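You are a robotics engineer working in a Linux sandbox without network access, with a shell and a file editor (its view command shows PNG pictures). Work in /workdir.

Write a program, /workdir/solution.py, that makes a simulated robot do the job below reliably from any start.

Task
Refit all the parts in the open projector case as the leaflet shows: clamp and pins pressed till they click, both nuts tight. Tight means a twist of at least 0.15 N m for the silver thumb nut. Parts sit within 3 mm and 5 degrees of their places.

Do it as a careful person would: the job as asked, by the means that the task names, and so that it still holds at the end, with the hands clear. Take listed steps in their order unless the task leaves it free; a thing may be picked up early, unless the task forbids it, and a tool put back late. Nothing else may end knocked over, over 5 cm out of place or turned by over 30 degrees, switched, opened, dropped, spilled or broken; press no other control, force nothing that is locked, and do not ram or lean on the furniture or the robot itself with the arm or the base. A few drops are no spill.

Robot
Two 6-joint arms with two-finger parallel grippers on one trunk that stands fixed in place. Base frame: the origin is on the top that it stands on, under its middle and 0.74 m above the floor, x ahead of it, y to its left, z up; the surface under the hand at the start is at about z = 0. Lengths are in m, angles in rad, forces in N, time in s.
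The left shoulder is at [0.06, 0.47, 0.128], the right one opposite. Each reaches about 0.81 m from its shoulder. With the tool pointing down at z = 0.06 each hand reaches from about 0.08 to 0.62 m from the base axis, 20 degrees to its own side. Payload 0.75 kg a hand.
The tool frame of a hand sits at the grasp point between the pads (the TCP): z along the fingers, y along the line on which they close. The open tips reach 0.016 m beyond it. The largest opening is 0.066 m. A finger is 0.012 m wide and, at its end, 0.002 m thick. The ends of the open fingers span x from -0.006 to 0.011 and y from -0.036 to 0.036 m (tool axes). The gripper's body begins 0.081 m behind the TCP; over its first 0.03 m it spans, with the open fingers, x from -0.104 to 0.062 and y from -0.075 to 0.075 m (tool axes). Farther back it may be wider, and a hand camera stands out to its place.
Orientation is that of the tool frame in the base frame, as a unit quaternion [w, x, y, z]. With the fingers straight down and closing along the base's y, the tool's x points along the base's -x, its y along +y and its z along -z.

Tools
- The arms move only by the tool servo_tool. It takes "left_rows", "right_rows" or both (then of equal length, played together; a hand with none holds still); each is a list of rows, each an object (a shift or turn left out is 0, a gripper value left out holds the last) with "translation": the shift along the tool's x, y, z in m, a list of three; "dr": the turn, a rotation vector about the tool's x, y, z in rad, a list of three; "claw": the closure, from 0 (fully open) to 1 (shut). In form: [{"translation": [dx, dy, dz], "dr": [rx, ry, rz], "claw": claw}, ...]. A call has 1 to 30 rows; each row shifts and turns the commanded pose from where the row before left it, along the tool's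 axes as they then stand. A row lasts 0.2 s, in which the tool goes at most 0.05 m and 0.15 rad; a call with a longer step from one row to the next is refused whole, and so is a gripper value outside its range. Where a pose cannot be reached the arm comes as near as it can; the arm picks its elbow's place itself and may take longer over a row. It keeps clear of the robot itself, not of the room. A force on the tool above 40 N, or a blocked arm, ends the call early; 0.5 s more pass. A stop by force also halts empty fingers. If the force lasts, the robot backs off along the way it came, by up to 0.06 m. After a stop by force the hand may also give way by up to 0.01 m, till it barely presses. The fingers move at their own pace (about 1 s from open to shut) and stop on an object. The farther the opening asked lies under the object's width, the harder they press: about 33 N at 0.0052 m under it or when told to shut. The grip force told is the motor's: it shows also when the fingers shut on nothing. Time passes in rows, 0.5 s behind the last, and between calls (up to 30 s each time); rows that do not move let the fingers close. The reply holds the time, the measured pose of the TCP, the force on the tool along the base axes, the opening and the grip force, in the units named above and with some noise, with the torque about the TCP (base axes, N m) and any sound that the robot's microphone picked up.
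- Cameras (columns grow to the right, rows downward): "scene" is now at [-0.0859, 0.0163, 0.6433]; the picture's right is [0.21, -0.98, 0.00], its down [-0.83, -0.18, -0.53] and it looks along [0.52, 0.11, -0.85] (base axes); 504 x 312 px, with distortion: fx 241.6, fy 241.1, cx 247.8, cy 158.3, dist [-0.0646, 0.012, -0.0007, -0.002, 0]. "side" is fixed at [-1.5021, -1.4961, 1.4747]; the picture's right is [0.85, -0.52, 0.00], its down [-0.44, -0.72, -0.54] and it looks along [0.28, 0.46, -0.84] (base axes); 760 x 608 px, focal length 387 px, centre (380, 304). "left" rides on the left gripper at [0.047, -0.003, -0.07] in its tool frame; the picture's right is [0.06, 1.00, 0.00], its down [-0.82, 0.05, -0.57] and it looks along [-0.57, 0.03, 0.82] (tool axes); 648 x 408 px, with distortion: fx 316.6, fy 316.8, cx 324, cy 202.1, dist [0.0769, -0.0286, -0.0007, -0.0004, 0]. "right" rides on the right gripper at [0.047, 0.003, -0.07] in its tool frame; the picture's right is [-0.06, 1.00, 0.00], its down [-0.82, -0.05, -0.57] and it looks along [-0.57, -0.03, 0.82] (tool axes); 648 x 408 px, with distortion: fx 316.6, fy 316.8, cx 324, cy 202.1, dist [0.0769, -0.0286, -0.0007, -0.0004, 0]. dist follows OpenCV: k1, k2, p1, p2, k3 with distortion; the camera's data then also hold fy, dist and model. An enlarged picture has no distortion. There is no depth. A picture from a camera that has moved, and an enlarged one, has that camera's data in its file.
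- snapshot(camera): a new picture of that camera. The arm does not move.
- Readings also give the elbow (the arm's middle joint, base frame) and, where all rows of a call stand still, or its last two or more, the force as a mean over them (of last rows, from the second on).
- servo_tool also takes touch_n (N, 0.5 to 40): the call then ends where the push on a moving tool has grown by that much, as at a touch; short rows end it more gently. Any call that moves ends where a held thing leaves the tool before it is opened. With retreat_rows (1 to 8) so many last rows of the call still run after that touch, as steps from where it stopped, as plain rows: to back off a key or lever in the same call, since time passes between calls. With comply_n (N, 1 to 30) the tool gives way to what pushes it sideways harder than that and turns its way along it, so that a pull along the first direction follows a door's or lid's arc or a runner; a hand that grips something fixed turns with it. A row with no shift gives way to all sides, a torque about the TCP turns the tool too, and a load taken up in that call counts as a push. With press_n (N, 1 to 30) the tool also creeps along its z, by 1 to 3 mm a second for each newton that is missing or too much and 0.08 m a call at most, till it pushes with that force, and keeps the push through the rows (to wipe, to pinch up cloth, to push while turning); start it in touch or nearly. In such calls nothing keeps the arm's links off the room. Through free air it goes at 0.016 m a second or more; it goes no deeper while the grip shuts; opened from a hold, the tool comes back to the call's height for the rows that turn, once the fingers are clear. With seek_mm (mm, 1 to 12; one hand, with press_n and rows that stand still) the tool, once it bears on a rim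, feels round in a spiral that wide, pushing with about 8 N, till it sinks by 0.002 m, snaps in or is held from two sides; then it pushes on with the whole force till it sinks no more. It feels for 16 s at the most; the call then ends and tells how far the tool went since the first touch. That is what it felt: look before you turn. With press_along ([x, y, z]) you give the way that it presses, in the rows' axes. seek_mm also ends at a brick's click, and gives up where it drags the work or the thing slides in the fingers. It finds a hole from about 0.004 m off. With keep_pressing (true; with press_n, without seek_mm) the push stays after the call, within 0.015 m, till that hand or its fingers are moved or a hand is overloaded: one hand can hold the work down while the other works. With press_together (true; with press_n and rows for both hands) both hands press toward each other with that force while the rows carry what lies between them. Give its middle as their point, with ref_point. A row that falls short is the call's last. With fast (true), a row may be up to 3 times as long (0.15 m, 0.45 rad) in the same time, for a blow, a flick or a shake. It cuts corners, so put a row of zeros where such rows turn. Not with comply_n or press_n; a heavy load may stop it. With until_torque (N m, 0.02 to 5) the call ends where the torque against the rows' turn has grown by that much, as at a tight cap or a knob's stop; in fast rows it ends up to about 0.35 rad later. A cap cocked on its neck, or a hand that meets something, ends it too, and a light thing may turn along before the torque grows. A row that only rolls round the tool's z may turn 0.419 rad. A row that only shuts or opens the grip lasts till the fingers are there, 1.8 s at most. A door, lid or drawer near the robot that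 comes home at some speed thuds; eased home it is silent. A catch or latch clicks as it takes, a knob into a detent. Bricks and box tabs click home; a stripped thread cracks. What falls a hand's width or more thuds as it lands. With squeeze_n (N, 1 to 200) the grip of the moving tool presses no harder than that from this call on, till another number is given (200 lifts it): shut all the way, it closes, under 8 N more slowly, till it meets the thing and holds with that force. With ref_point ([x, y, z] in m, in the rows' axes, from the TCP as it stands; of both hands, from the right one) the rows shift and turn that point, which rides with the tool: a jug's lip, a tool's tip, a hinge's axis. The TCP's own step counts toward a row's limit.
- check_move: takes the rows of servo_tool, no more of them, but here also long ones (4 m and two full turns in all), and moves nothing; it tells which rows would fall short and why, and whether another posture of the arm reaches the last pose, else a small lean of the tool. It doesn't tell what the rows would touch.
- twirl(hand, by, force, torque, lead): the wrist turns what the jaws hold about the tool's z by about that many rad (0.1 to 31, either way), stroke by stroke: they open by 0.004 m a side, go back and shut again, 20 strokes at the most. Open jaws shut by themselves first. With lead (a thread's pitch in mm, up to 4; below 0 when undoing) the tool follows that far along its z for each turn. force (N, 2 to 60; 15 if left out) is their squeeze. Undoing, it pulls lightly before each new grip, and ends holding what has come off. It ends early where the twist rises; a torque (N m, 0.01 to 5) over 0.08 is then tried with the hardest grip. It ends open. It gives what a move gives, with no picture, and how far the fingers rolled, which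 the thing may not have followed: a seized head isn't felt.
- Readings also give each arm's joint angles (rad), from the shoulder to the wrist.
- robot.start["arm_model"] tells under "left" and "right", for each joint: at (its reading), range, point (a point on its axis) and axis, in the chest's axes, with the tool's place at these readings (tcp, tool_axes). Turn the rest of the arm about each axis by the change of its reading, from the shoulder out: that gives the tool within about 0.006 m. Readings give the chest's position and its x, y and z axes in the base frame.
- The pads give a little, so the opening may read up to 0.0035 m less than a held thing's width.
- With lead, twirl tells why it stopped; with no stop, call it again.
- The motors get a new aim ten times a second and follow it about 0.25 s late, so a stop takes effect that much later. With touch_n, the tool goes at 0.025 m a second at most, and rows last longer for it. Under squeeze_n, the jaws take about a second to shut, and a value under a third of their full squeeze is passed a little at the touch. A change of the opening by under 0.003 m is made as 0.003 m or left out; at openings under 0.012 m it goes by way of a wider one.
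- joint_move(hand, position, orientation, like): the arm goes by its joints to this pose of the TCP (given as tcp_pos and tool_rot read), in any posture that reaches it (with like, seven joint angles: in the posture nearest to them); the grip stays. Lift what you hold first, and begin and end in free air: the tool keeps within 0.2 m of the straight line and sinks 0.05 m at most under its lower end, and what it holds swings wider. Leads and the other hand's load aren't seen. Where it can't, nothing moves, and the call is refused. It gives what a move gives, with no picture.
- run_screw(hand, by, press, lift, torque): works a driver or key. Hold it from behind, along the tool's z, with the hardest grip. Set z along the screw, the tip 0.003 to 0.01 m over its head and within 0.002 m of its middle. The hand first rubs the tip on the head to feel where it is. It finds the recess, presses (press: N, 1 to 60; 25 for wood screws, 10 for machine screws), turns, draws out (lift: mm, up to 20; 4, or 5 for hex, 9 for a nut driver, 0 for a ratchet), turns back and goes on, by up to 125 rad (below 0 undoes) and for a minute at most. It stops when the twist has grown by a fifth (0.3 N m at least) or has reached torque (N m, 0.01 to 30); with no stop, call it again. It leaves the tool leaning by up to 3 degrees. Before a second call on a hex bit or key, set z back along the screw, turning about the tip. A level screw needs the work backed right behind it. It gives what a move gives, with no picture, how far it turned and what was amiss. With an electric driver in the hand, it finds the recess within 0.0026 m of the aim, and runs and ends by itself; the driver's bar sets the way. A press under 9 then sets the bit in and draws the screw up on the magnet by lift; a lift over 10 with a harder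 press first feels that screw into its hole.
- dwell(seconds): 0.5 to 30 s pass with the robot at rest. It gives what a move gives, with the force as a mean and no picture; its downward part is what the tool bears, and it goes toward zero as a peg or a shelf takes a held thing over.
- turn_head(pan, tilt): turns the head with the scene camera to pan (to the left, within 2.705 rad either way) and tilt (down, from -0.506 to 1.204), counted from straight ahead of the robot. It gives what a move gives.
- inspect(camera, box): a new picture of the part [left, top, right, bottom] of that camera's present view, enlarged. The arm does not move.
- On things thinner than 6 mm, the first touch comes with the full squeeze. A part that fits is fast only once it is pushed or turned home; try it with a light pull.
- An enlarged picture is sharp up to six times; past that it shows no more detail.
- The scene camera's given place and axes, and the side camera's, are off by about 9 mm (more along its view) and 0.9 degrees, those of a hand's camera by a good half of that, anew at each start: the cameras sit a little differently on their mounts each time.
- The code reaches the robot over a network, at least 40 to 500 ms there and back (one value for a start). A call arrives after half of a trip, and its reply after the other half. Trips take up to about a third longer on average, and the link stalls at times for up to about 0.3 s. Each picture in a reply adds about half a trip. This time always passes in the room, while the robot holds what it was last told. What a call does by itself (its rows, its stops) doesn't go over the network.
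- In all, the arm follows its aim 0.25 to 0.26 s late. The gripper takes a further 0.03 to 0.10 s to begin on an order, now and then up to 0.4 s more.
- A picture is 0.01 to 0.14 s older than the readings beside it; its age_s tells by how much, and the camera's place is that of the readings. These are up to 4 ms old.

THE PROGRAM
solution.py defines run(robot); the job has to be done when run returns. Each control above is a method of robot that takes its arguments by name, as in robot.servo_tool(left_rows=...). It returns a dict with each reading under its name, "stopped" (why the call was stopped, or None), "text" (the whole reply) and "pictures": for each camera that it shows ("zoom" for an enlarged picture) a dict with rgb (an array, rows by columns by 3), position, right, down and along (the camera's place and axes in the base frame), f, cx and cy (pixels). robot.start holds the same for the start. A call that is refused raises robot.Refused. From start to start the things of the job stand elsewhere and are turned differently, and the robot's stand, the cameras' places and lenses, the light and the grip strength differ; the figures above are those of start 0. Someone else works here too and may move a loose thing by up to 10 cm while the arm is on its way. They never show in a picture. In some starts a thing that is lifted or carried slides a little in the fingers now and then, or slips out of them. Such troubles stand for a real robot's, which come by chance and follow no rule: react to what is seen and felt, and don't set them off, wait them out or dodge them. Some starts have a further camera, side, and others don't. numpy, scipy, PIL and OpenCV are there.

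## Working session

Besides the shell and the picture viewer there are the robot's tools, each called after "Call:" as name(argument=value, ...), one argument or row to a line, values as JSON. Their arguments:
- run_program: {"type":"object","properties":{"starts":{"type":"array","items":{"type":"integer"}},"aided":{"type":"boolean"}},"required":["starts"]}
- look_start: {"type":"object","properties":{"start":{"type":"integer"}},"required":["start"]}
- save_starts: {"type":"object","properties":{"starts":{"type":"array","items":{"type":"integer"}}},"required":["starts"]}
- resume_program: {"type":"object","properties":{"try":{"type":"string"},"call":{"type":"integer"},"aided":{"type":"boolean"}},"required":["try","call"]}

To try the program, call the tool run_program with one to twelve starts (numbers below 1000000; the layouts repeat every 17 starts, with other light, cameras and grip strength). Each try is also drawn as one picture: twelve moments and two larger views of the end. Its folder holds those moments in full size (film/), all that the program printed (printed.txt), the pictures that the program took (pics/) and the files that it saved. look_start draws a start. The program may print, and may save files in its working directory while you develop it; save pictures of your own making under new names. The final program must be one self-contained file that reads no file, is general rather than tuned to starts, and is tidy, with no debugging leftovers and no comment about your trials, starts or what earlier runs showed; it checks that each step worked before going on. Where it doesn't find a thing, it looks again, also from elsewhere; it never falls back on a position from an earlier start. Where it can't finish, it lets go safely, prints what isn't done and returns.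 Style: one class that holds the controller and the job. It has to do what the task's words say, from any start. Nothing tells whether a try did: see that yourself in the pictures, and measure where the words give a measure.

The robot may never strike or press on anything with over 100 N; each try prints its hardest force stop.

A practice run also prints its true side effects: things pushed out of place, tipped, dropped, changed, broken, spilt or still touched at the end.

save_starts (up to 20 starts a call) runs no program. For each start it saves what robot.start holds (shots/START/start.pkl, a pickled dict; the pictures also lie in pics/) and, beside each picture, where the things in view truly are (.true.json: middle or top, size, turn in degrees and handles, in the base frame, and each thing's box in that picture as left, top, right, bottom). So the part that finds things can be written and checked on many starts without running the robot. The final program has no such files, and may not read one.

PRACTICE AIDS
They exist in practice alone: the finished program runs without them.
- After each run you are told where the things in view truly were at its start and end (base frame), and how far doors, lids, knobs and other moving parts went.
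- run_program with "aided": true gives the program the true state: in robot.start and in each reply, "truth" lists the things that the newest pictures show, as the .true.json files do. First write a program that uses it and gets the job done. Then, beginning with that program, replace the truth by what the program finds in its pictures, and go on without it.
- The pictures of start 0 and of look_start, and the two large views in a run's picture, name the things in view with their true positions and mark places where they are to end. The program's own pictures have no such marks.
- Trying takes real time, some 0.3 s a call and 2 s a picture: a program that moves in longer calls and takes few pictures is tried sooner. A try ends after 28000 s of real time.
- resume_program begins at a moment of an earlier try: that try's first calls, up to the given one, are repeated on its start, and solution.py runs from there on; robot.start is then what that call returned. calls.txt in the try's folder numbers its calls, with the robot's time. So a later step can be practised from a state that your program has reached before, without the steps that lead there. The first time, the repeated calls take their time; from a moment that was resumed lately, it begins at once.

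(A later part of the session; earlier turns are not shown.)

```bash
cd /workdir/dev; cat job2.py
```

```text
    # ------------------------------------------------------------ keeping clear

    def obstacles(self, without=(), arm=None):
        """Points on all things that lie or stand about, and on an arm if one is given. They are set a little
        low, so that the fingertips may come close to what a part lies on."""
        things = [self.case, self.leaflet, self.rack, self.mat, *self.fixtures]
        clouds = [apply(thing.T, thing.cloud) for thing in things if thing.T is not None] + [self.strange]
        held = [each.part for each in self.arms]
        clouds += [apply(part.T, part.kind.cloud) for part in self.parts
                   if part.T is not None and part not in without and (part not in held or arm and part is arm.part)]
        if arm:
            clouds += [apply(T, limb.cloud) for limb, T in self.limbs(arm, arm.q)[:3]]
            clouds.append(apply(tool_at(arm, arm.q), self.hand_cloud(arm.gap)))
        points = np.concatenate(clouds) - (0, 0, 2)
        return points[points[:, 2] > 0].astype(np.float32)

    def hand_cloud(self, gap):
        finger = self.finger.cloud + (0, gap / 2, 0)
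        return np.r_[finger, finger * (1, -1, 1), self.palm.cloud]

    def hand_room(self, T, gap, points, most):
        """How far a hand at T stays from points; its body is given more room than its fingers."""
        local = apply(inverse(T), within(points, apply(T, self.palm.box), most + 6))
        most = distance(self.palm.solid, local, most + 6) - 6
        local[:, 1] = np.abs(local[:, 1]) - gap / 2
        return distance(self.finger.solid, local, most) if most > 0 else most

    def open_room(self, corners):
        """How far points stay from the table and the walls."""
        return min([corners[:, 2].min() + 2] + [offset - 5 - (corners @ normal).max() for normal, offset in self.walls])

    def room(self, arm, q, gap, points, most, load=False):
        """How far an arm with these joint readings, and its load if asked for, stays from everything."""
        limbs = self.limbs(arm, q)
        T, finger = limbs[3][1], self.finger.model.corners + (0, gap / 2, 0)
        most = min(most, self.open_room(apply(T, np.r_[finger, finger * (1, -1, 1), self.palm.model.corners])))
        if most > 0:
            most = self.hand_room(T, gap, points, most)
        if most > 0:
            most = self.hand_room(T, gap, np.concatenate([apply(F, limb.cloud) for limb, F in limbs[:2]]), most)
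        bodies = [(limb.model, limb.solid, F) for limb, F in limbs[1:3]]
        if load and arm.part:
            bodies.append((arm.part.kind.model, arm.part.kind.solid, T @ arm.hold))
        for model, solid, F in bodies:
            if most > 0:
                corners = apply(F, model.corners)
                near = within(points, corners, most)
                if model is arm.limbs[1].model:
                    near = near[near[:, 2] > 85]
                most = distance(solid, apply(inverse(F), near), min(most, self.open_room(corners)))
        return most

    def reach(self, arm, T, near=None, margin=0.1):
        """Joint readings for a tool pose that the arm can take with ease, or None."""
        q = readings_for(arm, T, near)
        if q is None or (q < arm.limits[:, 0] + margin).any() or (q > arm.limits[:, 1] - margin).any():
            return None
        return q if q[2] > 0.3 + 2 * margin and q[4] > 0.15 + 2 * margin else None

    def way(self, arm, goal):
        """Joint readings along a free way to the goal."""
        points = self.obstacles(arm=self.other(arm))

        def room(q):
            return self.room(arm, q, arm.gap, points, 18, load=True)

        def free(a, b):
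            length = np.linalg.norm((b - a) * (480, 480, 380, 200, 240, 130))
            ends, count = (0.7 * room(a) - 1, 0.7 * room(b) - 1), int(length / 22) + 2
            shares = sorted(np.arange(1, count) / count, key=lambda s: abs(s - 0.5))
            return all(room(a + (b - a) * s) >= min(16, ends[0] + 0.08 * s * length, ends[1] + 0.08 * (1 - s) * length)
                       for s in shares)

        def higher(q, lift):
            T = tool_at(arm, q)
            inward = unit((arm.shoulder - T[:3, 3]) * (1, 1, 0))
            options = [self.reach(arm, shift(*(Z + pull * inward) * lift) @ T, q, 0.03) for pull in (0, 0.5, 1.2)]
            return next((option for option in options if option is not None and room(option) > 5), q)

        if free(arm.q, goal):
            return [goal]
        for attempt in range(60):
            lift = (30, 60, 100, 160)[attempt % 4]
            stops = [higher(arm.q, lift), higher(goal, lift)]
            if attempt > 3:
                middle = (stops[0] + stops[1]) / 2 + self.random.normal(0, (0.3, 0.2, 0.2, 0.2, 0.2, 0.8))
                middle = self.reach(arm, tool_at(arm, middle))
                if middle is None or room(middle) < 16:
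                    continue
                stops.insert(1, middle)
            if all(free(a, b) for a, b in zip([arm.q] + stops, stops + [goal])):
                return stops + [goal]
        raise Trouble(f'the {arm.hand} arm finds no free way')

    # ------------------------------------------------------------ moving

    def run_through(self, arm, path, free=True, **options):
        """Plays one row for each of the joint readings in a path. The command leads each joint by its friction
        and its sag; both are learnt from the moves that end in free air."""
        commands, start, turning, before = [arm.command], arm.q, arm.q, arm.sense
        for q in path:
            moving = np.abs(q - turning) > np.where((q - turning) * arm.sense > 0, 0, 0.0014)
            arm.sense, turning = np.where(moving, np.sign(q - turning), arm.sense), np.where(moving, q, turning)
            aim = np.clip(turning - arm.sag + arm.friction * arm.sense, *arm.limits.T)
            commands.append(links(arm, aim)[5])
        rows = []
        for a, b in zip(commands, commands[1:]):
            step = step_of(inverse(a) @ b)
            count = int(max(np.linalg.norm(step[:3]) / 49, np.linalg.norm(step[3:]) / 0.147)) + 1
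            part_turn = rotation_of(step[3:] / count)
            rows += [{'translation': (np.linalg.matrix_power(part_turn.T, k) @ step[:3] / count / 1000).tolist(),
                      'dr': (step[3:] / count).tolist()} for k in range(count)]
        arm.command = commands[-1]
        for first in range(0, len(rows), 30):
            reply = self.servo(arm, rows[first:first + 30], **options)
        if free:
            small, reversed_ = np.abs(turning - start).max() < 0.15, before * arm.sense < 0
            if small:
                arm.reversals = np.minimum(arm.reversals + reversed_, 12)
                overshoot = (arm.q - turning) * arm.sense * reversed_
                arm.friction = np.clip(arm.friction - overshoot / (arm.reversals + 4), 0.3 * FRICTION, 2.2 * FRICTION)
            arm.sag = arm.sag + (arm.q - aim + arm.friction * arm.sense - arm.sag) * (0.7 if small else 1)
        return reply

    def relax(self, arm):
        """Takes the lead off an arm's command, so that the joints do not creep on while it stands."""
        arm.sense = np.zeros(6)
        self.run_through(arm, [arm.q], free=False)

    def servo(self, arm, rows, **options):
        reply = self.call('servo_tool', **{f'{arm.hand}_rows': rows}, **options)
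        if reply['stopped']:
            self.lose_track(arm)
            if not ('until_torque' in options and ('torque' in reply['stopped'] or 'twist' in reply['stopped'])):
                raise Trouble(f'the {arm.hand} arm was stopped: {reply["stopped"]}')
        return reply

    def roll(self, arm, by, pace, **options):
        """Turns the last joint alone."""
        count = int(abs(by) / pace) + 1
        arm.command = arm.command @ turn('z', np.degrees(by))
        return self.servo(arm, [{'dr': [0.0, 0.0, float(by / count)]}] * count, **options)

    def bear_down(self, arm, T, force, point):
        """Presses straight down with a point of the tool, which stays over its place at T. Each joint's command
        leads by what its share of the load needs, so that no force goes sideways."""
        q = self.reach(arm, shift(0, 0, -self.miss(arm, T, point)[2]) @ T, arm.q, 0)
        if q is None:
            raise Trouble(f'the {arm.hand} arm cannot press here')
        push = -force * T[2, :3]
        torques = jacobian(arm, q).T @ np.r_[push, np.cross(point, push)] / 1000
        return self.run_through(arm, [q + torques / STIFFNESS], free=False)

    def lose_track(self, arm):
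        """After a call that has set the arm's command by itself."""
        arm.command, arm.sag, arm.sense, arm.adrift = links(arm, arm.q)[5], np.zeros(6), np.zeros(6), True

    def regain_track(self, arm):
        T = links(arm, arm.q - SAG)[5]
        try:
            self.call('joint_move', hand=arm.hand, position=(T[:3, 3] / 1000).tolist(),
                      orientation=np.roll(Rotation.from_matrix(T[:3, :3]).as_quat(), 1).tolist())
            arm.command, arm.sag, arm.sense, arm.adrift = T, SAG.copy(), np.zeros(6), False
        except self.robot.Refused:
            pass

    def travel(self, arm, goal):
        """Takes an arm through free air to joint readings."""
        if arm.adrift:
            self.regain_track(arm)
        stops = [arm.q] + self.way(arm, goal)
        dense = np.concatenate([np.linspace(a, b, 24, endpoint=False) for a, b in zip(stops, stops[1:])] + [[goal]])
        poses = [links(arm, q)[5] for q in dense]
        lengths = [max(np.linalg.norm(a[:3, 3] - b[:3, 3]), 5.4 * angle(a, b)) + 1e-6 for a, b in zip(poses, poses[1:])]
        along = np.r_[0, np.cumsum(lengths)]
        self.run_through(arm, np.array([np.interp(paced(along[-1], 42), along, joint) for joint in dense.T]).T)

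    def slide(self, arm, T, pace=7.0, free=True, early=0.6, **options):
        """Takes the tool to T in a straight line; what it has to do sideways is done in the early share of it."""
        start = tool_at(arm, arm.q)
        way, twist = T[:3, 3] - start[:3, 3], vector_of(start[:3, :3].T @ T[:3, :3])
        length, q, path = max(np.linalg.norm(way), 200 * np.linalg.norm(twist), 0.1), arm.q, []
        main = max((Z, T[:3, 2]), key=lambda axis: abs(way @ axis))
        for share in paced(length, pace) / length:
            soon = min(1.0, share / early)
            place = start[:3, 3] + way * soon + main * (way @ main) * (share - soon)
            q = self.reach(arm, pose(start[:3, :3] @ rotation_of(twist * soon), place), q, 0.0)
            if q is None:
                raise Trouble(f'the {arm.hand} arm cannot go on in a line')
            path.append(q)
        return self.run_through(arm, path, free, **options)

    def miss(self, arm, T, point=TIP):
        """How far a point of the tool is from where it would be with the tool at T."""
        return apply(T, point) - apply(tool_at(arm, arm.q), point)

    def settle(self, arm, T, tolerance, point=TIP, pace=7.0):
        """Takes the tool to T through free air, till a point of it is that near sideways."""
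        self.slide(arm, T, pace)
        for _ in range(4):
            miss = self.miss(arm, T, point)
            if np.hypot(*miss[:2]) < tolerance and abs(miss[2]) < 4:
                return
            self.slide(arm, shift(0, 0, -miss[2] if abs(miss[2]) < 4 else 0) @ T, pace)

    def open_to(self, arm, gap):
        if abs(gap - arm.gap) > 1.5:
            self.servo(arm, [{'claw': float(np.clip(1 - gap / OPEN, 0, 1))}])

    def parking(self, arm):
        return self.reach(arm, shift(300, np.sign(arm.shoulder[1]) * 435, 300) @ DOWN)

    def park(self, arm):
        if np.abs(arm.q - self.parking(arm)).max() > 0.15:
            self.travel(arm, self.parking(arm))

    # ------------------------------------------------------------ getting to know the arms

    def calibrate_arm(self, arm):
        """Learns where a hand's camera sits, from its fingers, and the arm's errors, from views of the case."""
        self.park(self.other(arm))
        points, views = self.obstacles(arm=self.other(arm)), []
        for _ in range(2500):
            q = self.viewpoint(arm, apply(self.case.T, (*self.random.uniform(-90, 90, 2), 0)), (170, 480), 50)
            if q is not None and len(views) < 60 and self.in_sight(arm, q, apply(self.case.T, self.case.cloud[::40])) > 0.55 \
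                    and self.room(arm, q, OPEN, points, 55) >= 55:
                views.append(q)
        mounted = False
        while views and not (mounted and len(arm.sightings) >= 11):
            weight = np.linalg.inv(spread(0.6, 0.15))
            gains = [np.linalg.slogdet(np.eye(6) + weight @ H @ arm.covariance @ H.T)[1] - 0.25 * np.abs(q - arm.q).sum()
                     for q in views for H in [camera_slopes(arm, q)[1]]]
            self.travel(arm, views.pop(int(np.argmax(gains))))
            mounted = mounted or self.sight_fingers(arm)
            self.sight_case(self.hand_view(arm))
        if not mounted or len(arm.sightings) < 6:
            raise Trouble(f'the {arm.hand} camera does not make out the case')
        arm.foot.T = nudge(arm.errors[12:18]) @ shift(*arm.shoulder[:2], 0)

    def viewpoint(self, arm, target, distances, slant):
        """Joint readings from which the hand's camera looks at a point, chosen at random; None if out of reach."""
        lean = self.random.uniform(-slant, slant, 2) * (0.7, 1)
        R = turn('z', self.random.uniform(0, 360)) @ DOWN @ turn('y', lean[1] + 12) @ turn('x', lean[0])
        camera = R @ mount_of(arm)
        eye = target - self.random.uniform(*distances) * camera[:3, :3] @ unit((0, -0.2, 1))
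        return self.reach(arm, shift(*(eye - camera[:3, 3])) @ R)

    def in_sight(self, arm, q, points):
        """The share of points that lie in the view of the hand's camera."""
        p = apply(inverse(tool_at(arm, q) @ mount_of(arm)), points)
        return np.mean((np.abs(p[:, 0]) < 0.95 * p[:, 2]) & (np.abs(p[:, 1] + 0.1 * p[:, 2]) < 0.5 * p[:, 2]))

    def sight_fingers(self, arm):
        """Learns where a hand's camera sits from two views of its fingers. Tells whether they were made out."""
        views, models = [], []
        for gap in (36, 60):
            self.open_to(arm, gap)
            views.append(self.snap(arm.hand, arm.mount))
            models.append(build(mirrored(moved(finger_shape(-30)[:3], shift(0, arm.gap / 2, 0)), 'y'), 0.4))
        self.open_to(arm, OPEN)
        steps = np.array(list(itertools.product(*[np.arange(-14, 14.1, 1.4)] * 2, range(-27, 28, 3))))
        starts = [arm.mount @ shift(*-step) @ inverse(arm.mount) for step in search_eye(views, models, steps)[:8]]
        fits = max(([fit([view], model, T, spread(10, 0.7), (10, 6, 4, 3), expected=np.eye(4), rough=0.1)
                     for view, model in zip(views, models)] for T in starts), key=lambda pair: sum(f.score for f in pair))
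        if min(found.score for found in fits) < 0.42:
            return False
        for found in fits:
            A = adjoint(inverse(arm.mount) @ found.T)
            arm.sightings.append((None, inverse(found.T) @ arm.mount,
                                  A @ found.covariance @ A.T + spread((0.2, 0.2, 0.7), 0.3)))
        calibrate(arm)
        return True

    def sight_case(self, view):
        """Fits the case in a hand's view and learns from it. Gives the case's pose as that arm has it, or None."""
        arm, model, T = view.arm, self.case.model, self.case.T
        under, H = self.drawing(view, [self.case]), camera_slopes(arm, arm.q)[1]
        A = adjoint(inverse(T) @ view.T)
        covariance = A @ (H @ arm.covariance @ H.T + spread(0.8, 0.3)) @ A.T
        line = outline(view, model, T, under, gap=20)
        if len(line.uv) < 20:
            return None
        J = slopes(view, T, line.points, line.across)
        doubt, tries = np.sqrt(np.mean(((J @ covariance) * J).sum(1))), [T]
        if doubt > 5:
            rests = [shift(0, 0, z) @ T @ turn('z', a) for z in (-16, 0, 16) for a in range(-8, 9, 2)]
            middle = pixels(view, apply(T, [model.middle]))
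            tries += [guess for _, guess in search(view, model, rests, middle, min(3 * doubt, 90))[:3]]
        found = max((fit([view], model, guess, covariance, (16, 10, 6, 4) if doubt > 5 else (10, 5, 4), [under], T, 5)
                     for guess in tries), key=lambda f: f.score)
        if found.score < 0.42:
            return None
        A, seen = adjoint(inverse(view.T) @ found.T), inverse(found.T) @ view.T
        arm.sightings.append((arm.q, T @ seen, A @ found.covariance @ A.T + spread(0.35, 0.12)))
        calibrate(arm)
        view.T = tool_at(arm, arm.q) @ mount_of(arm)
        return view.T @ inverse(seen)
```

```bash
cd /workdir/dev; cat job4.py
```

```text
    # ------------------------------------------------------------ handling a part

    def look_at(self, arm, part, mm, degrees):
        """Measures a part that this arm does not hold with its camera. Tells whether it was there."""
        kind, T = part.kind, part.T
        view = self.hand_view(arm, apply(T, kind.model.corners))
        under = self.drawing(view, [part])
        covariance = upright_spread(T, mm, degrees, kind.model.middle)
        found = judge(view, kind.model, T, covariance, under, (24, 14, 8, 5, 4))
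        if found.quality < 0.55:
            middle = apply(T, kind.model.middle)
            rests = [shift(*middle) @ turn('z', a) @ shift(*-middle) @ T for a in (0, -6, 6, -12, 12)]
            tries = search(view, kind.model, rests, pixels(view, [middle]), 70, 1.0)
            found = max([found] + best_fits(view, kind.model, tries, under, 2, mm, degrees), key=lambda f: f.quality)
        part.quality = found.quality
        if found.quality < 0.33:
            return False
        lies = self.other(arm).part is not part and not part.done
        part.T = (self.rested(view, kind, found, under) if lies else found).T
        return True

    def look_at_load(self, arm, case=None):
        """Measures how a part sits in the hand, with the hand's camera and the scene camera. It is taken to have
        kept nearly still unless the pictures clearly say otherwise. Tells how well it was seen."""
        part, tool = arm.part, tool_at(arm, arm.q)
        model, T = part.kind.model, tool @ arm.hold
        views = [self.hand_view(arm, apply(T, model.corners)), self.scene_view(apply(T, model.corners))]
        views[1].doubt = 1.5
        if case is not None:
            views[1].T, views[1].doubt = case @ inverse(self.case.T) @ views[1].T, 0.6
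        unders = [self.drawing(view, [part]) for view in views]

        def refined(start, mm, degrees, reaches):
            A = adjoint(inverse(start) @ tool @ shift(*TIP))
            return fit(views, model, start, A @ spread(mm, degrees) @ A.T, reaches, unders, rough=0.25)

        firm = refined(T, (0.6, 0.4, 0.6), (1, 1, 0.7), (12, 6, 4))
        loose = refined(T, (4, 0.5, 4), (2, 10, 1.5), (24, 14, 8, 5, 4))
        if max(firm.score, loose.score) < 0.55:
            slips = [shift(0, 0, -drop) @ tool @ shift(*TIP) @ turn('y', a) @ shift(*-TIP) @ arm.hold
                     for drop in (0, 4) for a in range(-48, 49, 12)]
            loose = max([loose] + [refined(slip, (4, 0.5, 4), (2, 10, 1.5), (24, 12, 6, 4)) for slip in slips],
                        key=lambda f: f.score * min(1, f.count / max(firm.count, 1)) ** 0.5)
        found = loose if loose.score > firm.score + 0.015 else firm
        arm.hold, part.T = inverse(tool) @ found.T, found.T
        return found.score

    def confirm(self, arm, part, point):
        """Makes sure that a part, and that point of it, are still about where they were."""
        before = apply(part.T, point)
        if not self.look_at(arm, part, 3, 5):
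            self.doubt(part)
            raise Trouble(f'the {part.name} is not where it was')
        if np.linalg.norm(apply(part.T, point) - before) > 12:
            raise Trouble(f'the {part.name} has moved')

    def close_in(self, part, step):
        """Brings the open hand around a part, looking on the way, and shuts it."""
        arm, grasp = step.arm, step.grasp
        part.T = step.P
        for back in (22, 8):
            self.confirm(arm, part, grasp.middle)
            self.settle(arm, part.T @ grasp.T @ shift(0, 0, -back), 1.2, pace=12)
        self.slide(arm, part.T @ grasp.T, 4, free=False)
        short = self.miss(arm, part.T @ grasp.T)[2]
        if abs(short) > 2:
            self.slide(arm, shift(0, 0, 0.8 * short) @ part.T @ grasp.T, 4, free=False)
        self.servo(arm, [{'claw': 1.0}])
        self.servo(arm, [{}, {}])
        if not max(grasp.width - 4.5, 0.6) < arm.gap < grasp.width + 3:
            grasp.cost += 3
            self.open_to(arm, step.gap)
            self.slide(arm, part.T @ grasp.T @ shift(0, 0, -HOVER), 12)
            self.doubt(part)
            raise Trouble(f'the fingers did not get the {part.name}')
        hold = inverse(tool_at(arm, arm.q)) @ part.T
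        middle, axis = apply(hold, grasp.middle), hold[:3, :3] @ grasp.axis
        square = pose(rotation_of(np.cross(axis, Y) * np.sign(axis[1])))
        arm.part, arm.width, arm.grip = part, grasp.width, arm.gap
        arm.hold = shift(*middle * (1, 0, 1)) @ square @ shift(*-middle) @ hold

    def forget(self, part):
        part.T, part.done, part.pending = None, False, None

    def doubt(self, part):
        """Notes that a loose part may not be where it seemed to be."""
        if all(arm.part is not part for arm in self.arms):
            self.phantoms.append((part.kind, apply(part.T, part.kind.model.middle)))
            self.forget(part)

    def pick_up(self, part, step):
        arm = step.arm
        self.park(self.other(arm))
        self.open_to(arm, step.gap)
        self.travel(arm, self.reach(arm, step.T @ shift(0, 0, -HOVER), margin=0))
        self.close_in(part, step)
        self.slide(arm, shift(0, 0, HOVER) @ tool_at(arm, arm.q), 12)
        self.check_grip(arm)
        self.look_at_load(arm)

    def holds(self, arm):
        return arm.gap > max(arm.grip - 2.5, 0.6 * arm.grip)

    def check_grip(self, arm):
        if not self.holds(arm):
            raise Trouble(f'the {arm.part.name} has slipped out')

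    def let_go(self, arm, gap, away, **options):
        """Opens the hand and draws it back to the pose `away`."""
        arm.part = None
        self.open_to(arm, gap)
        self.slide(arm, away, 10, early=1, **options)

    def put_down(self, part, step):
        arm = step.arm
        self.park(self.other(arm))
        self.travel(arm, self.reach(arm, shift(0, 0, step.lift) @ step.T, margin=0))
        self.check_grip(arm)
        self.look_at_load(arm)
        T = step.P @ inverse(arm.hold)
        self.settle(arm, shift(0, 0, 7) @ T, 1.5, pace=12)
        self.slide(arm, shift(0, 0, -1.5) @ T, 3, free=False)
        self.let_go(arm, step.gap + 6, shift(0, 0, step.lift) @ T)
        part.T = step.P
        if not self.look_at(arm, part, 2, 4):
            self.forget(part)

    def drag(self, part, step):
        arm, middle, before = step.arm, part.kind.model.middle, part.T
        self.park(self.other(arm))
        self.open_to(arm, 40)
        self.travel(arm, self.reach(arm, shift(0, 0, 35) @ step.T, margin=0))
        self.confirm(arm, part, middle)
        off = apply(part.T, middle) - apply(before, middle)
        self.open_to(arm, 0)
        self.settle(arm, shift(*off + 6 * Z) @ step.T, 2, pace=12)
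        path = [self.reach(arm, shift(*off - min(2 * k, 7) * Z) @ T, arm.q, 0)
                for k, T in enumerate([step.T] * 5 + step.stroke)]
        self.run_through(arm, [arm.q] + [q for q in path if q is not None], free=False)
        self.slide(arm, shift(0, 0, 35) @ tool_at(arm, arm.q), 10)
        self.forget(part)

    def hand_over(self, part, step):
        taker, giver = step.arm, self.other(step.arm)
        self.park(taker)
        self.travel(giver, self.reach(giver, step.giving, margin=0))
        self.check_grip(giver)
        before = giver.hold
        self.look_at_load(giver)
        giver.hold = giver.hold @ inverse(step.giving @ before) @ step.P
        step.P = part.T = tool_at(giver, giver.q) @ giver.hold
        hover = self.reach(taker, step.P @ step.grasp.T @ shift(0, 0, -HOVER), margin=0)
        if hover is None or angle(step.P @ step.grasp.T, step.T) > 12:
            raise Trouble(f'the {part.name} has turned in the fingers')
        self.open_to(taker, step.gap)
        self.travel(taker, hover)
        self.close_in(part, step)
        self.let_go(giver, step.release, tool_at(giver, giver.q) @ shift(0, 0, -HOVER))
        self.park(giver)
        self.check_grip(taker)
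        self.look_at_load(taker)

    # ------------------------------------------------------------ fitting a part in

    def take_aim(self, arm, step):
        """Measures the case and the held part. Gives the tool's pose with the part in its place."""
        self.check_grip(arm)
        case = self.sight_case(self.hand_view(arm))
        self.look_at_load(arm, case)
        place = step.P if case is None else case @ inverse(self.case.T) @ step.P
        return place @ inverse(arm.hold)

    def fit_in(self, part, step):
        arm, kind = step.arm, part.kind
        self.park(self.other(arm))
        self.travel(arm, self.reach(arm, shift(0, 0, step.lift) @ step.T, margin=0))
        T = self.take_aim(arm, step)
        if angle(T, step.T) > 6 or np.linalg.norm(T[:3, 3] - step.T[:3, 3]) > 8:
            return
        foot = apply(arm.hold, kind.model.middle * (1, 1, 0) + kind.model.corners.min(0) * Z)
        self.settle(arm, shift(0, 0, kind.entry + 9) @ T, 1.0, foot, 10)
        for attempt in range(4):
            T, self.heard = self.take_aim(arm, step), ''
            self.settle(arm, shift(0, 0, kind.entry + 3) @ T, 0.7, foot, 3)
            if self.insert(arm, T, kind, foot):
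                break
            self.slide(arm, shift(0, 0, kind.entry + 9) @ T, 5)
        else:
            self.slide(arm, shift(0, 0, step.lift) @ T, 10)
            raise Trouble(f'the {part.name} does not go in')
        arm.part, part.T = None, step.P
        if kind.fixing == 'thread':
            step.action, part.pending = self.screw_down, step
        else:
            part.done = True
            self.let_go(arm, step.gap, shift(0, 0, step.lift) @ tool_at(arm, arm.q))
            if not kind.fixing:
                self.check_place(arm, part)

    def insert(self, arm, T, kind, foot):
        """Tells whether the held part went in, with a click if it is of that kind."""
        try:
            return self.lower(arm, T, kind, foot) and (kind.fixing != 'click' or self.press_home(arm, T, foot))
        except Trouble:
            if kind.fixing == 'click' and self.clicked():
                return True
            raise

    def lower(self, arm, T, kind, foot):
        """Feels the held part into its guides with a light push, and shifts it about where it sticks too early.
        Tells whether it went in."""
        lowest, stuck, centre, drift, aside = np.inf, 0, np.zeros(3), np.zeros(3), np.zeros(3)
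        for _ in range(70):
            place = -self.miss(arm, T, foot)
            if place[2] < lowest - 0.7:
                centre = place * (1, 1, 0) if stuck > 2 else centre
                lowest, stuck = place[2], 0
            else:
                stuck += 1
            inside = place[2] < (kind.entry - 2.5 if kind.fixing else 2.5)
            if self.clicked() or place[2] < -1.5 or (inside and stuck > 1) or stuck > 22:
                return inside or self.clicked()
            drift = np.clip(drift + 0.4 * (place - centre - aside) * (1, 1, 0), -1.5, 1.5)
            aside = 0.62 * np.sqrt(max(stuck - 1, 0)) * np.array([np.cos(0.9 * stuck), np.sin(0.9 * stuck), 0])
            self.slide(arm, shift(*centre + aside - drift + (place[2] - 3.2) * Z) @ T, 3, free=False, early=1)
        return False

    def press_home(self, arm, T, foot):
        """Presses ever harder on the held part. Tells whether it has clicked."""
        for force in range(6, 34, 4):
            if self.clicked() or self.bear_down(arm, T, force, foot)[f'{arm.hand}_ft_force'][2] > 34:
                break
        self.bear_down(arm, T, 0, foot)
        return self.clicked()

    def clicked(self):
        return 'snap' in self.heard or 'click' in self.heard

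    def screw_down(self, part, step):
        """Runs a nut that sits on its stud down the thread, stroke by stroke, till it is tight at two grips."""
        arm, limit, tight = step.arm, 0.1, 0
        self.open_to(arm, step.gap + 2)
        if np.linalg.norm(self.miss(arm, step.T)) > 30:
            self.park(self.other(arm))
            self.travel(arm, self.reach(arm, shift(0, 0, step.lift) @ step.T, margin=0))
        for stroke in range(20):
            if not tight:
                self.grip_nut(part, step, 15)
                if stroke == 0:
                    self.bear_down(arm, tool_at(arm, arm.q), 0.5, TIP * Z)
                if not self.roll(arm, arm.q[5] + 2.7, 0.2, until_torque=limit)['stopped']:
                    continue
            self.grip_nut(part, step, 200)
            tight = tight + 1 if self.tighten(arm) else 0
            limit += 0.02 * (not tight)
            if tight == 2:
                break
        part.done, part.pending = tight == 2, None if tight == 2 else step
        self.let_go(arm, step.gap, shift(0, 0, step.lift) @ tool_at(arm, arm.q), squeeze_n=200)
        if not part.done:
            raise Trouble(f'the {part.name} does not get tight')

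    def grip_nut(self, part, step, squeeze):
        """Turns the open hand back, centres it on a nut that sits on its stud, and shuts it."""
        arm = step.arm
        self.open_to(arm, step.gap + 2)
        self.roll(arm, arm.q[5] - 2.7, 0.41)
        case = self.sight_case(self.hand_view(arm))
        place = (self.case.T if case is None else case) @ part.place
        upright = levelled(tool_at(arm, arm.q) @ DOWN, 0) @ DOWN
        self.settle(arm, pose(upright[:3, :3], place[:3, 3] + (TIP[2] + 10) * Z), 0.8, TIP * Z)
        self.relax(arm)
        self.servo(arm, [{'claw': 1.0}], squeeze_n=squeeze)
        if not 20 < arm.gap < 28:
            self.let_go(arm, step.gap, shift(0, 0, step.lift) @ tool_at(arm, arm.q), squeeze_n=200)
            if not self.look_at(arm, part, 3, 5) or np.linalg.norm((part.T - place)[:2, 3]) > 4:
                self.forget(part)
            raise Trouble(f'the fingers did not get the {part.name}')

    def tighten(self, arm):
        """Turns a nut on slowly while it stays between the pads. Tells whether the twist rose well over the need."""
        start, gap, twists = tool_at(arm, arm.q), arm.gap, [0.0] * 3
        while len(twists) < 40 and np.mean(twists[-2:]) < 0.29 and arm.gap > gap - 0.8 \
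                and np.linalg.norm(self.miss(arm, start, TIP * Z)) < 2.5:
            twists.append(self.roll(arm, 0.022, 0.03)[f'{arm.hand}_moment'] @ -tool_at(arm, arm.q)[:3, 2])
        return np.mean(twists[-3:]) > 0.19

    def check_place(self, arm, part):
        """Makes sure, with the hand's camera and the scene camera, that a part sits in its place."""
        case = self.sight_case(self.hand_view(arm))
        case, model = self.case.T if case is None else case, part.kind.model
        corners = apply(part.T, model.corners)
        views = [self.hand_view(arm, corners), self.scene_view(corners)]
        views[0].T, views[0].doubt, views[1].doubt = self.case.T @ inverse(case) @ views[0].T, 0.5, 0.6
        unders = [self.drawing(view, [part]) for view in views]

        def refined(start, mm, degrees, reaches):
            return fit(views, model, start, upright_spread(start, mm, degrees, model.middle), reaches, unders, rough=0.25)

        firm = refined(part.T, (0.5, 0.5, 0.3), 1, (8, 5, 4))
        fits = [refined(shift(0, 0, up) @ part.T, 3, 6, (24, 14, 8, 5, 4)) for up in (4, part.kind.entry)]
        fits = [found for found in fits if (apply(found.T, model.middle) - apply(part.T, model.middle))[2] > 1]
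        loose = max(fits + [refined(part.T, (3, 3, 0.3), (1, 1, 6), (24, 14, 8, 5, 4))], key=lambda f: f.score)
        found = loose if loose.score > firm.score + 0.04 else firm
        off = np.linalg.norm(apply(found.T, model.middle) - apply(part.T, model.middle))
        tilt = np.degrees(np.arccos(min(1, found.T[:3, 2] @ part.T[:3, 2]))) if part.kind.round else angle(found.T, part.T)
        if found.score < 0.35:
            self.forget(part)
        elif off > 2.7 or tilt > 4.5:
            part.T, part.done = found.T, False
        return found.score, off, tilt

    # ------------------------------------------------------------ looking again

    def track_case(self, view):
        """Follows the case, and the parts in it, if it has been moved."""
        fitted = [part for part in self.parts if part.done or part.pending]
        found = judge(view, self.case.model, self.case.T, spread((3, 3, 0.1), (0.02, 0.02, 1)),
                      self.drawing(view, [self.case]), (10, 5, 3))
        if found.score < 0.45:
            under = self.drawing(view, [self.case, *fitted])
            near = np.linalg.norm(ground_of(view) - self.case.T[:3, 3], axis=-1) < 300
            found = max([found] + find_board(view, self.case.model, FLOOR, near, under), key=lambda f: f.score)
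        move = levelled(found.T, FLOOR) @ inverse(self.case.T)
        corners = apply(self.case.T, self.case.model.corners)
        if found.score > 0.4 and np.abs(apply(move, corners) - corners).max() > 1.0:
            for thing in (self.case, *fitted):
                thing.T = move @ thing.T

    def look_round(self, wanted):
        """Checks all that the scene camera sees, and searches ever harder till the wanted parts are found."""
        for arm in self.arms:
            self.park(arm)
        view = self.whole_view()
        self.track_case(view)
        for part in self.parts:
            if part.T is not None and not part.done and not part.pending:
                model = part.kind.model
                found = judge(view, model, part.T, spread(2, 3), self.drawing(view, [part]), (6, 4, 3))
                moved_by = np.linalg.norm(apply(found.T, model.middle) - apply(part.T, model.middle))
                if found.share > 0.5 and (found.quality < 0.3 or moved_by > 2.5):
                    self.forget(part)
        views = [view]

        def missing():
            for part, twin in itertools.combinations(self.parts, 2):
                if part.kind is twin.kind and part.T is None and not twin.done:
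                    part.T, twin.T = twin.T, None
            return any(part.T is None for part in wanted)

        for effort in (0, 1, 2):
            if effort < 2 or missing():
                self.find_parts(view, self.parts, effort)
        for arm in self.arms:
            for q in self.lookouts(arm, view) if missing() else ():
                self.travel(arm, q)
                views.append(self.hand_view(arm))
                for effort in (0, 1, 2):
                    self.find_parts(views[-1], self.parts, effort)
                if not missing():
                    break
            self.park(arm)
        if missing():
            self.phantoms.clear()
            self.find_parts(view, wanted, 3)
        self.mark_strange(view)

    def lookouts(self, arm, overview):
        """Joint readings from which a hand's camera sees its side of the table, first what the scene camera misses."""
        grid = np.array(list(itertools.product(range(40, 760, 30), range(-440, 720, 30), [5])), float)
        grid = grid[self.on_table(grid, 20) & (grid[:, 1] * np.sign(arm.shoulder[1]) > -60)]
        drawn, uv = self.drawing(overview), pixels(overview, grid)
        u, v = np.clip(uv, 0, overview.size - 1).astype(int).T
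        worth = 1 + 8.0 * ((drawn.face[v, u] > 0) | (np.abs(uv - np.c_[u, v]).max(1) > 1))
        points, options = self.obstacles(arm=self.other(arm)), []
        for _ in range(3000):
            q = self.viewpoint(arm, grid[self.random.integers(len(grid))], (240, 340), 40)
            if q is not None and len(options) < 80 and self.room(arm, q, arm.gap, points, 50) >= 50:
                p = apply(inverse(tool_at(arm, q) @ mount_of(arm)), grid)
                options.append((q, (np.abs(p[:, 0]) < 0.8 * p[:, 2]) & (np.abs(p[:, 1] + 0.3 * p[:, 2]) < 0.26 * p[:, 2])
                                & (np.linalg.norm(p, axis=1) < 430)))
        for _ in range(min(10, len(options))):
            q, seen = max(options, key=lambda option: worth[option[1]].sum())
            worth[seen] *= 0.15
            yield q

    # ------------------------------------------------------------ the job

    def get_ready(self):
        for arm in self.arms[::-1]:
            if tool_at(arm, arm.q)[2, 3] < 190:
                self.slide(arm, shift(0, 0, 200 - tool_at(arm, arm.q)[2, 3]) @ tool_at(arm, arm.q), 30)
            self.park(arm)
        if self.case.T is None:
            self.survey()
        for arm in self.arms[::-1]:
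            self.calibrate_arm(arm)
        if any(part.T is None for part in self.parts):
            self.look_round(self.parts)
        return True

    def regroup(self):
        """After a trouble: notes a lost part, and takes the hands out of tight places."""
        for arm in self.arms:
            self.servo(arm, [{}], squeeze_n=200)
            if arm.part and not self.holds(arm):
                part, arm.part = arm.part, None
                if self.other(arm).part is not part:
                    self.forget(part)
            T, points = tool_at(arm, arm.q), self.obstacles(arm=self.other(arm))
            if self.room(arm, arm.q, arm.gap, points, 10, load=True) < 10:
                ways = [shift(0, 0, 45) @ T] + ([] if arm.part else [T @ shift(0, 0, -45)])
                ways = [(self.room(arm, q, arm.gap, points, 30, load=True), k) for k, way in enumerate(ways)
                        for q in [self.reach(arm, way, arm.q, 0)] if q is not None]
                if ways:
                    self.slide(arm, T @ shift(0, 0, -45) if max(ways)[1] else shift(0, 0, 45) @ T, 8, early=1)

    def advance(self, part):
        """Takes the next step with a part."""
        if part.T is None:
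            self.look_round([part])
        if part.T is None:
            raise Trouble(f'the {part.name} is not to be found')
        self.track_case(self.scene_view(apply(self.case.T, self.case.model.corners)))
        step = part.pending or self.plan(part)
        if step is None:
            self.doubt(part)
            raise Trouble(f'there is no way to bring the {part.name} to its place')
        step.action(part, step)
        return part.done

    def withdraw(self):
        """Puts down what the hands still hold, and takes them out of the way."""
        for arm in self.arms:
            step = arm.part and self.shedding(arm, self.obstacles([arm.part]))
            if step:
                self.put_down(arm.part, step)
        for arm in self.arms:
            self.park(arm)
        return True

    def persist(self, action, patience):
        """Repeats an action till it tells that it is done. Tells whether it came to that."""
        troubled = False
        for _ in range(3 * patience):
            try:
                if troubled:
                    self.regroup()
                troubled = False
                if action():
                    return True
            except (Trouble, self.robot.Refused) as trouble:
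                self.complain(trouble)
                troubled, patience = True, patience - 1
                if not patience:
                    break
        return False

    def complain(self, trouble):
        print(f'Trouble: {trouble}.')

    def work(self):
        if self.persist(self.get_ready, 3):
            for part in self.parts:
                if not self.persist(partial(self.advance, part), 8):
                    break
        self.persist(self.withdraw, 3)
        undone = [part.name for part in self.parts if not part.done]
        print('Not fitted: ' + ', '.join(undone) + '.' if undone else 'All parts are fitted.')


def run(robot):
    Refitter(robot).work()
```

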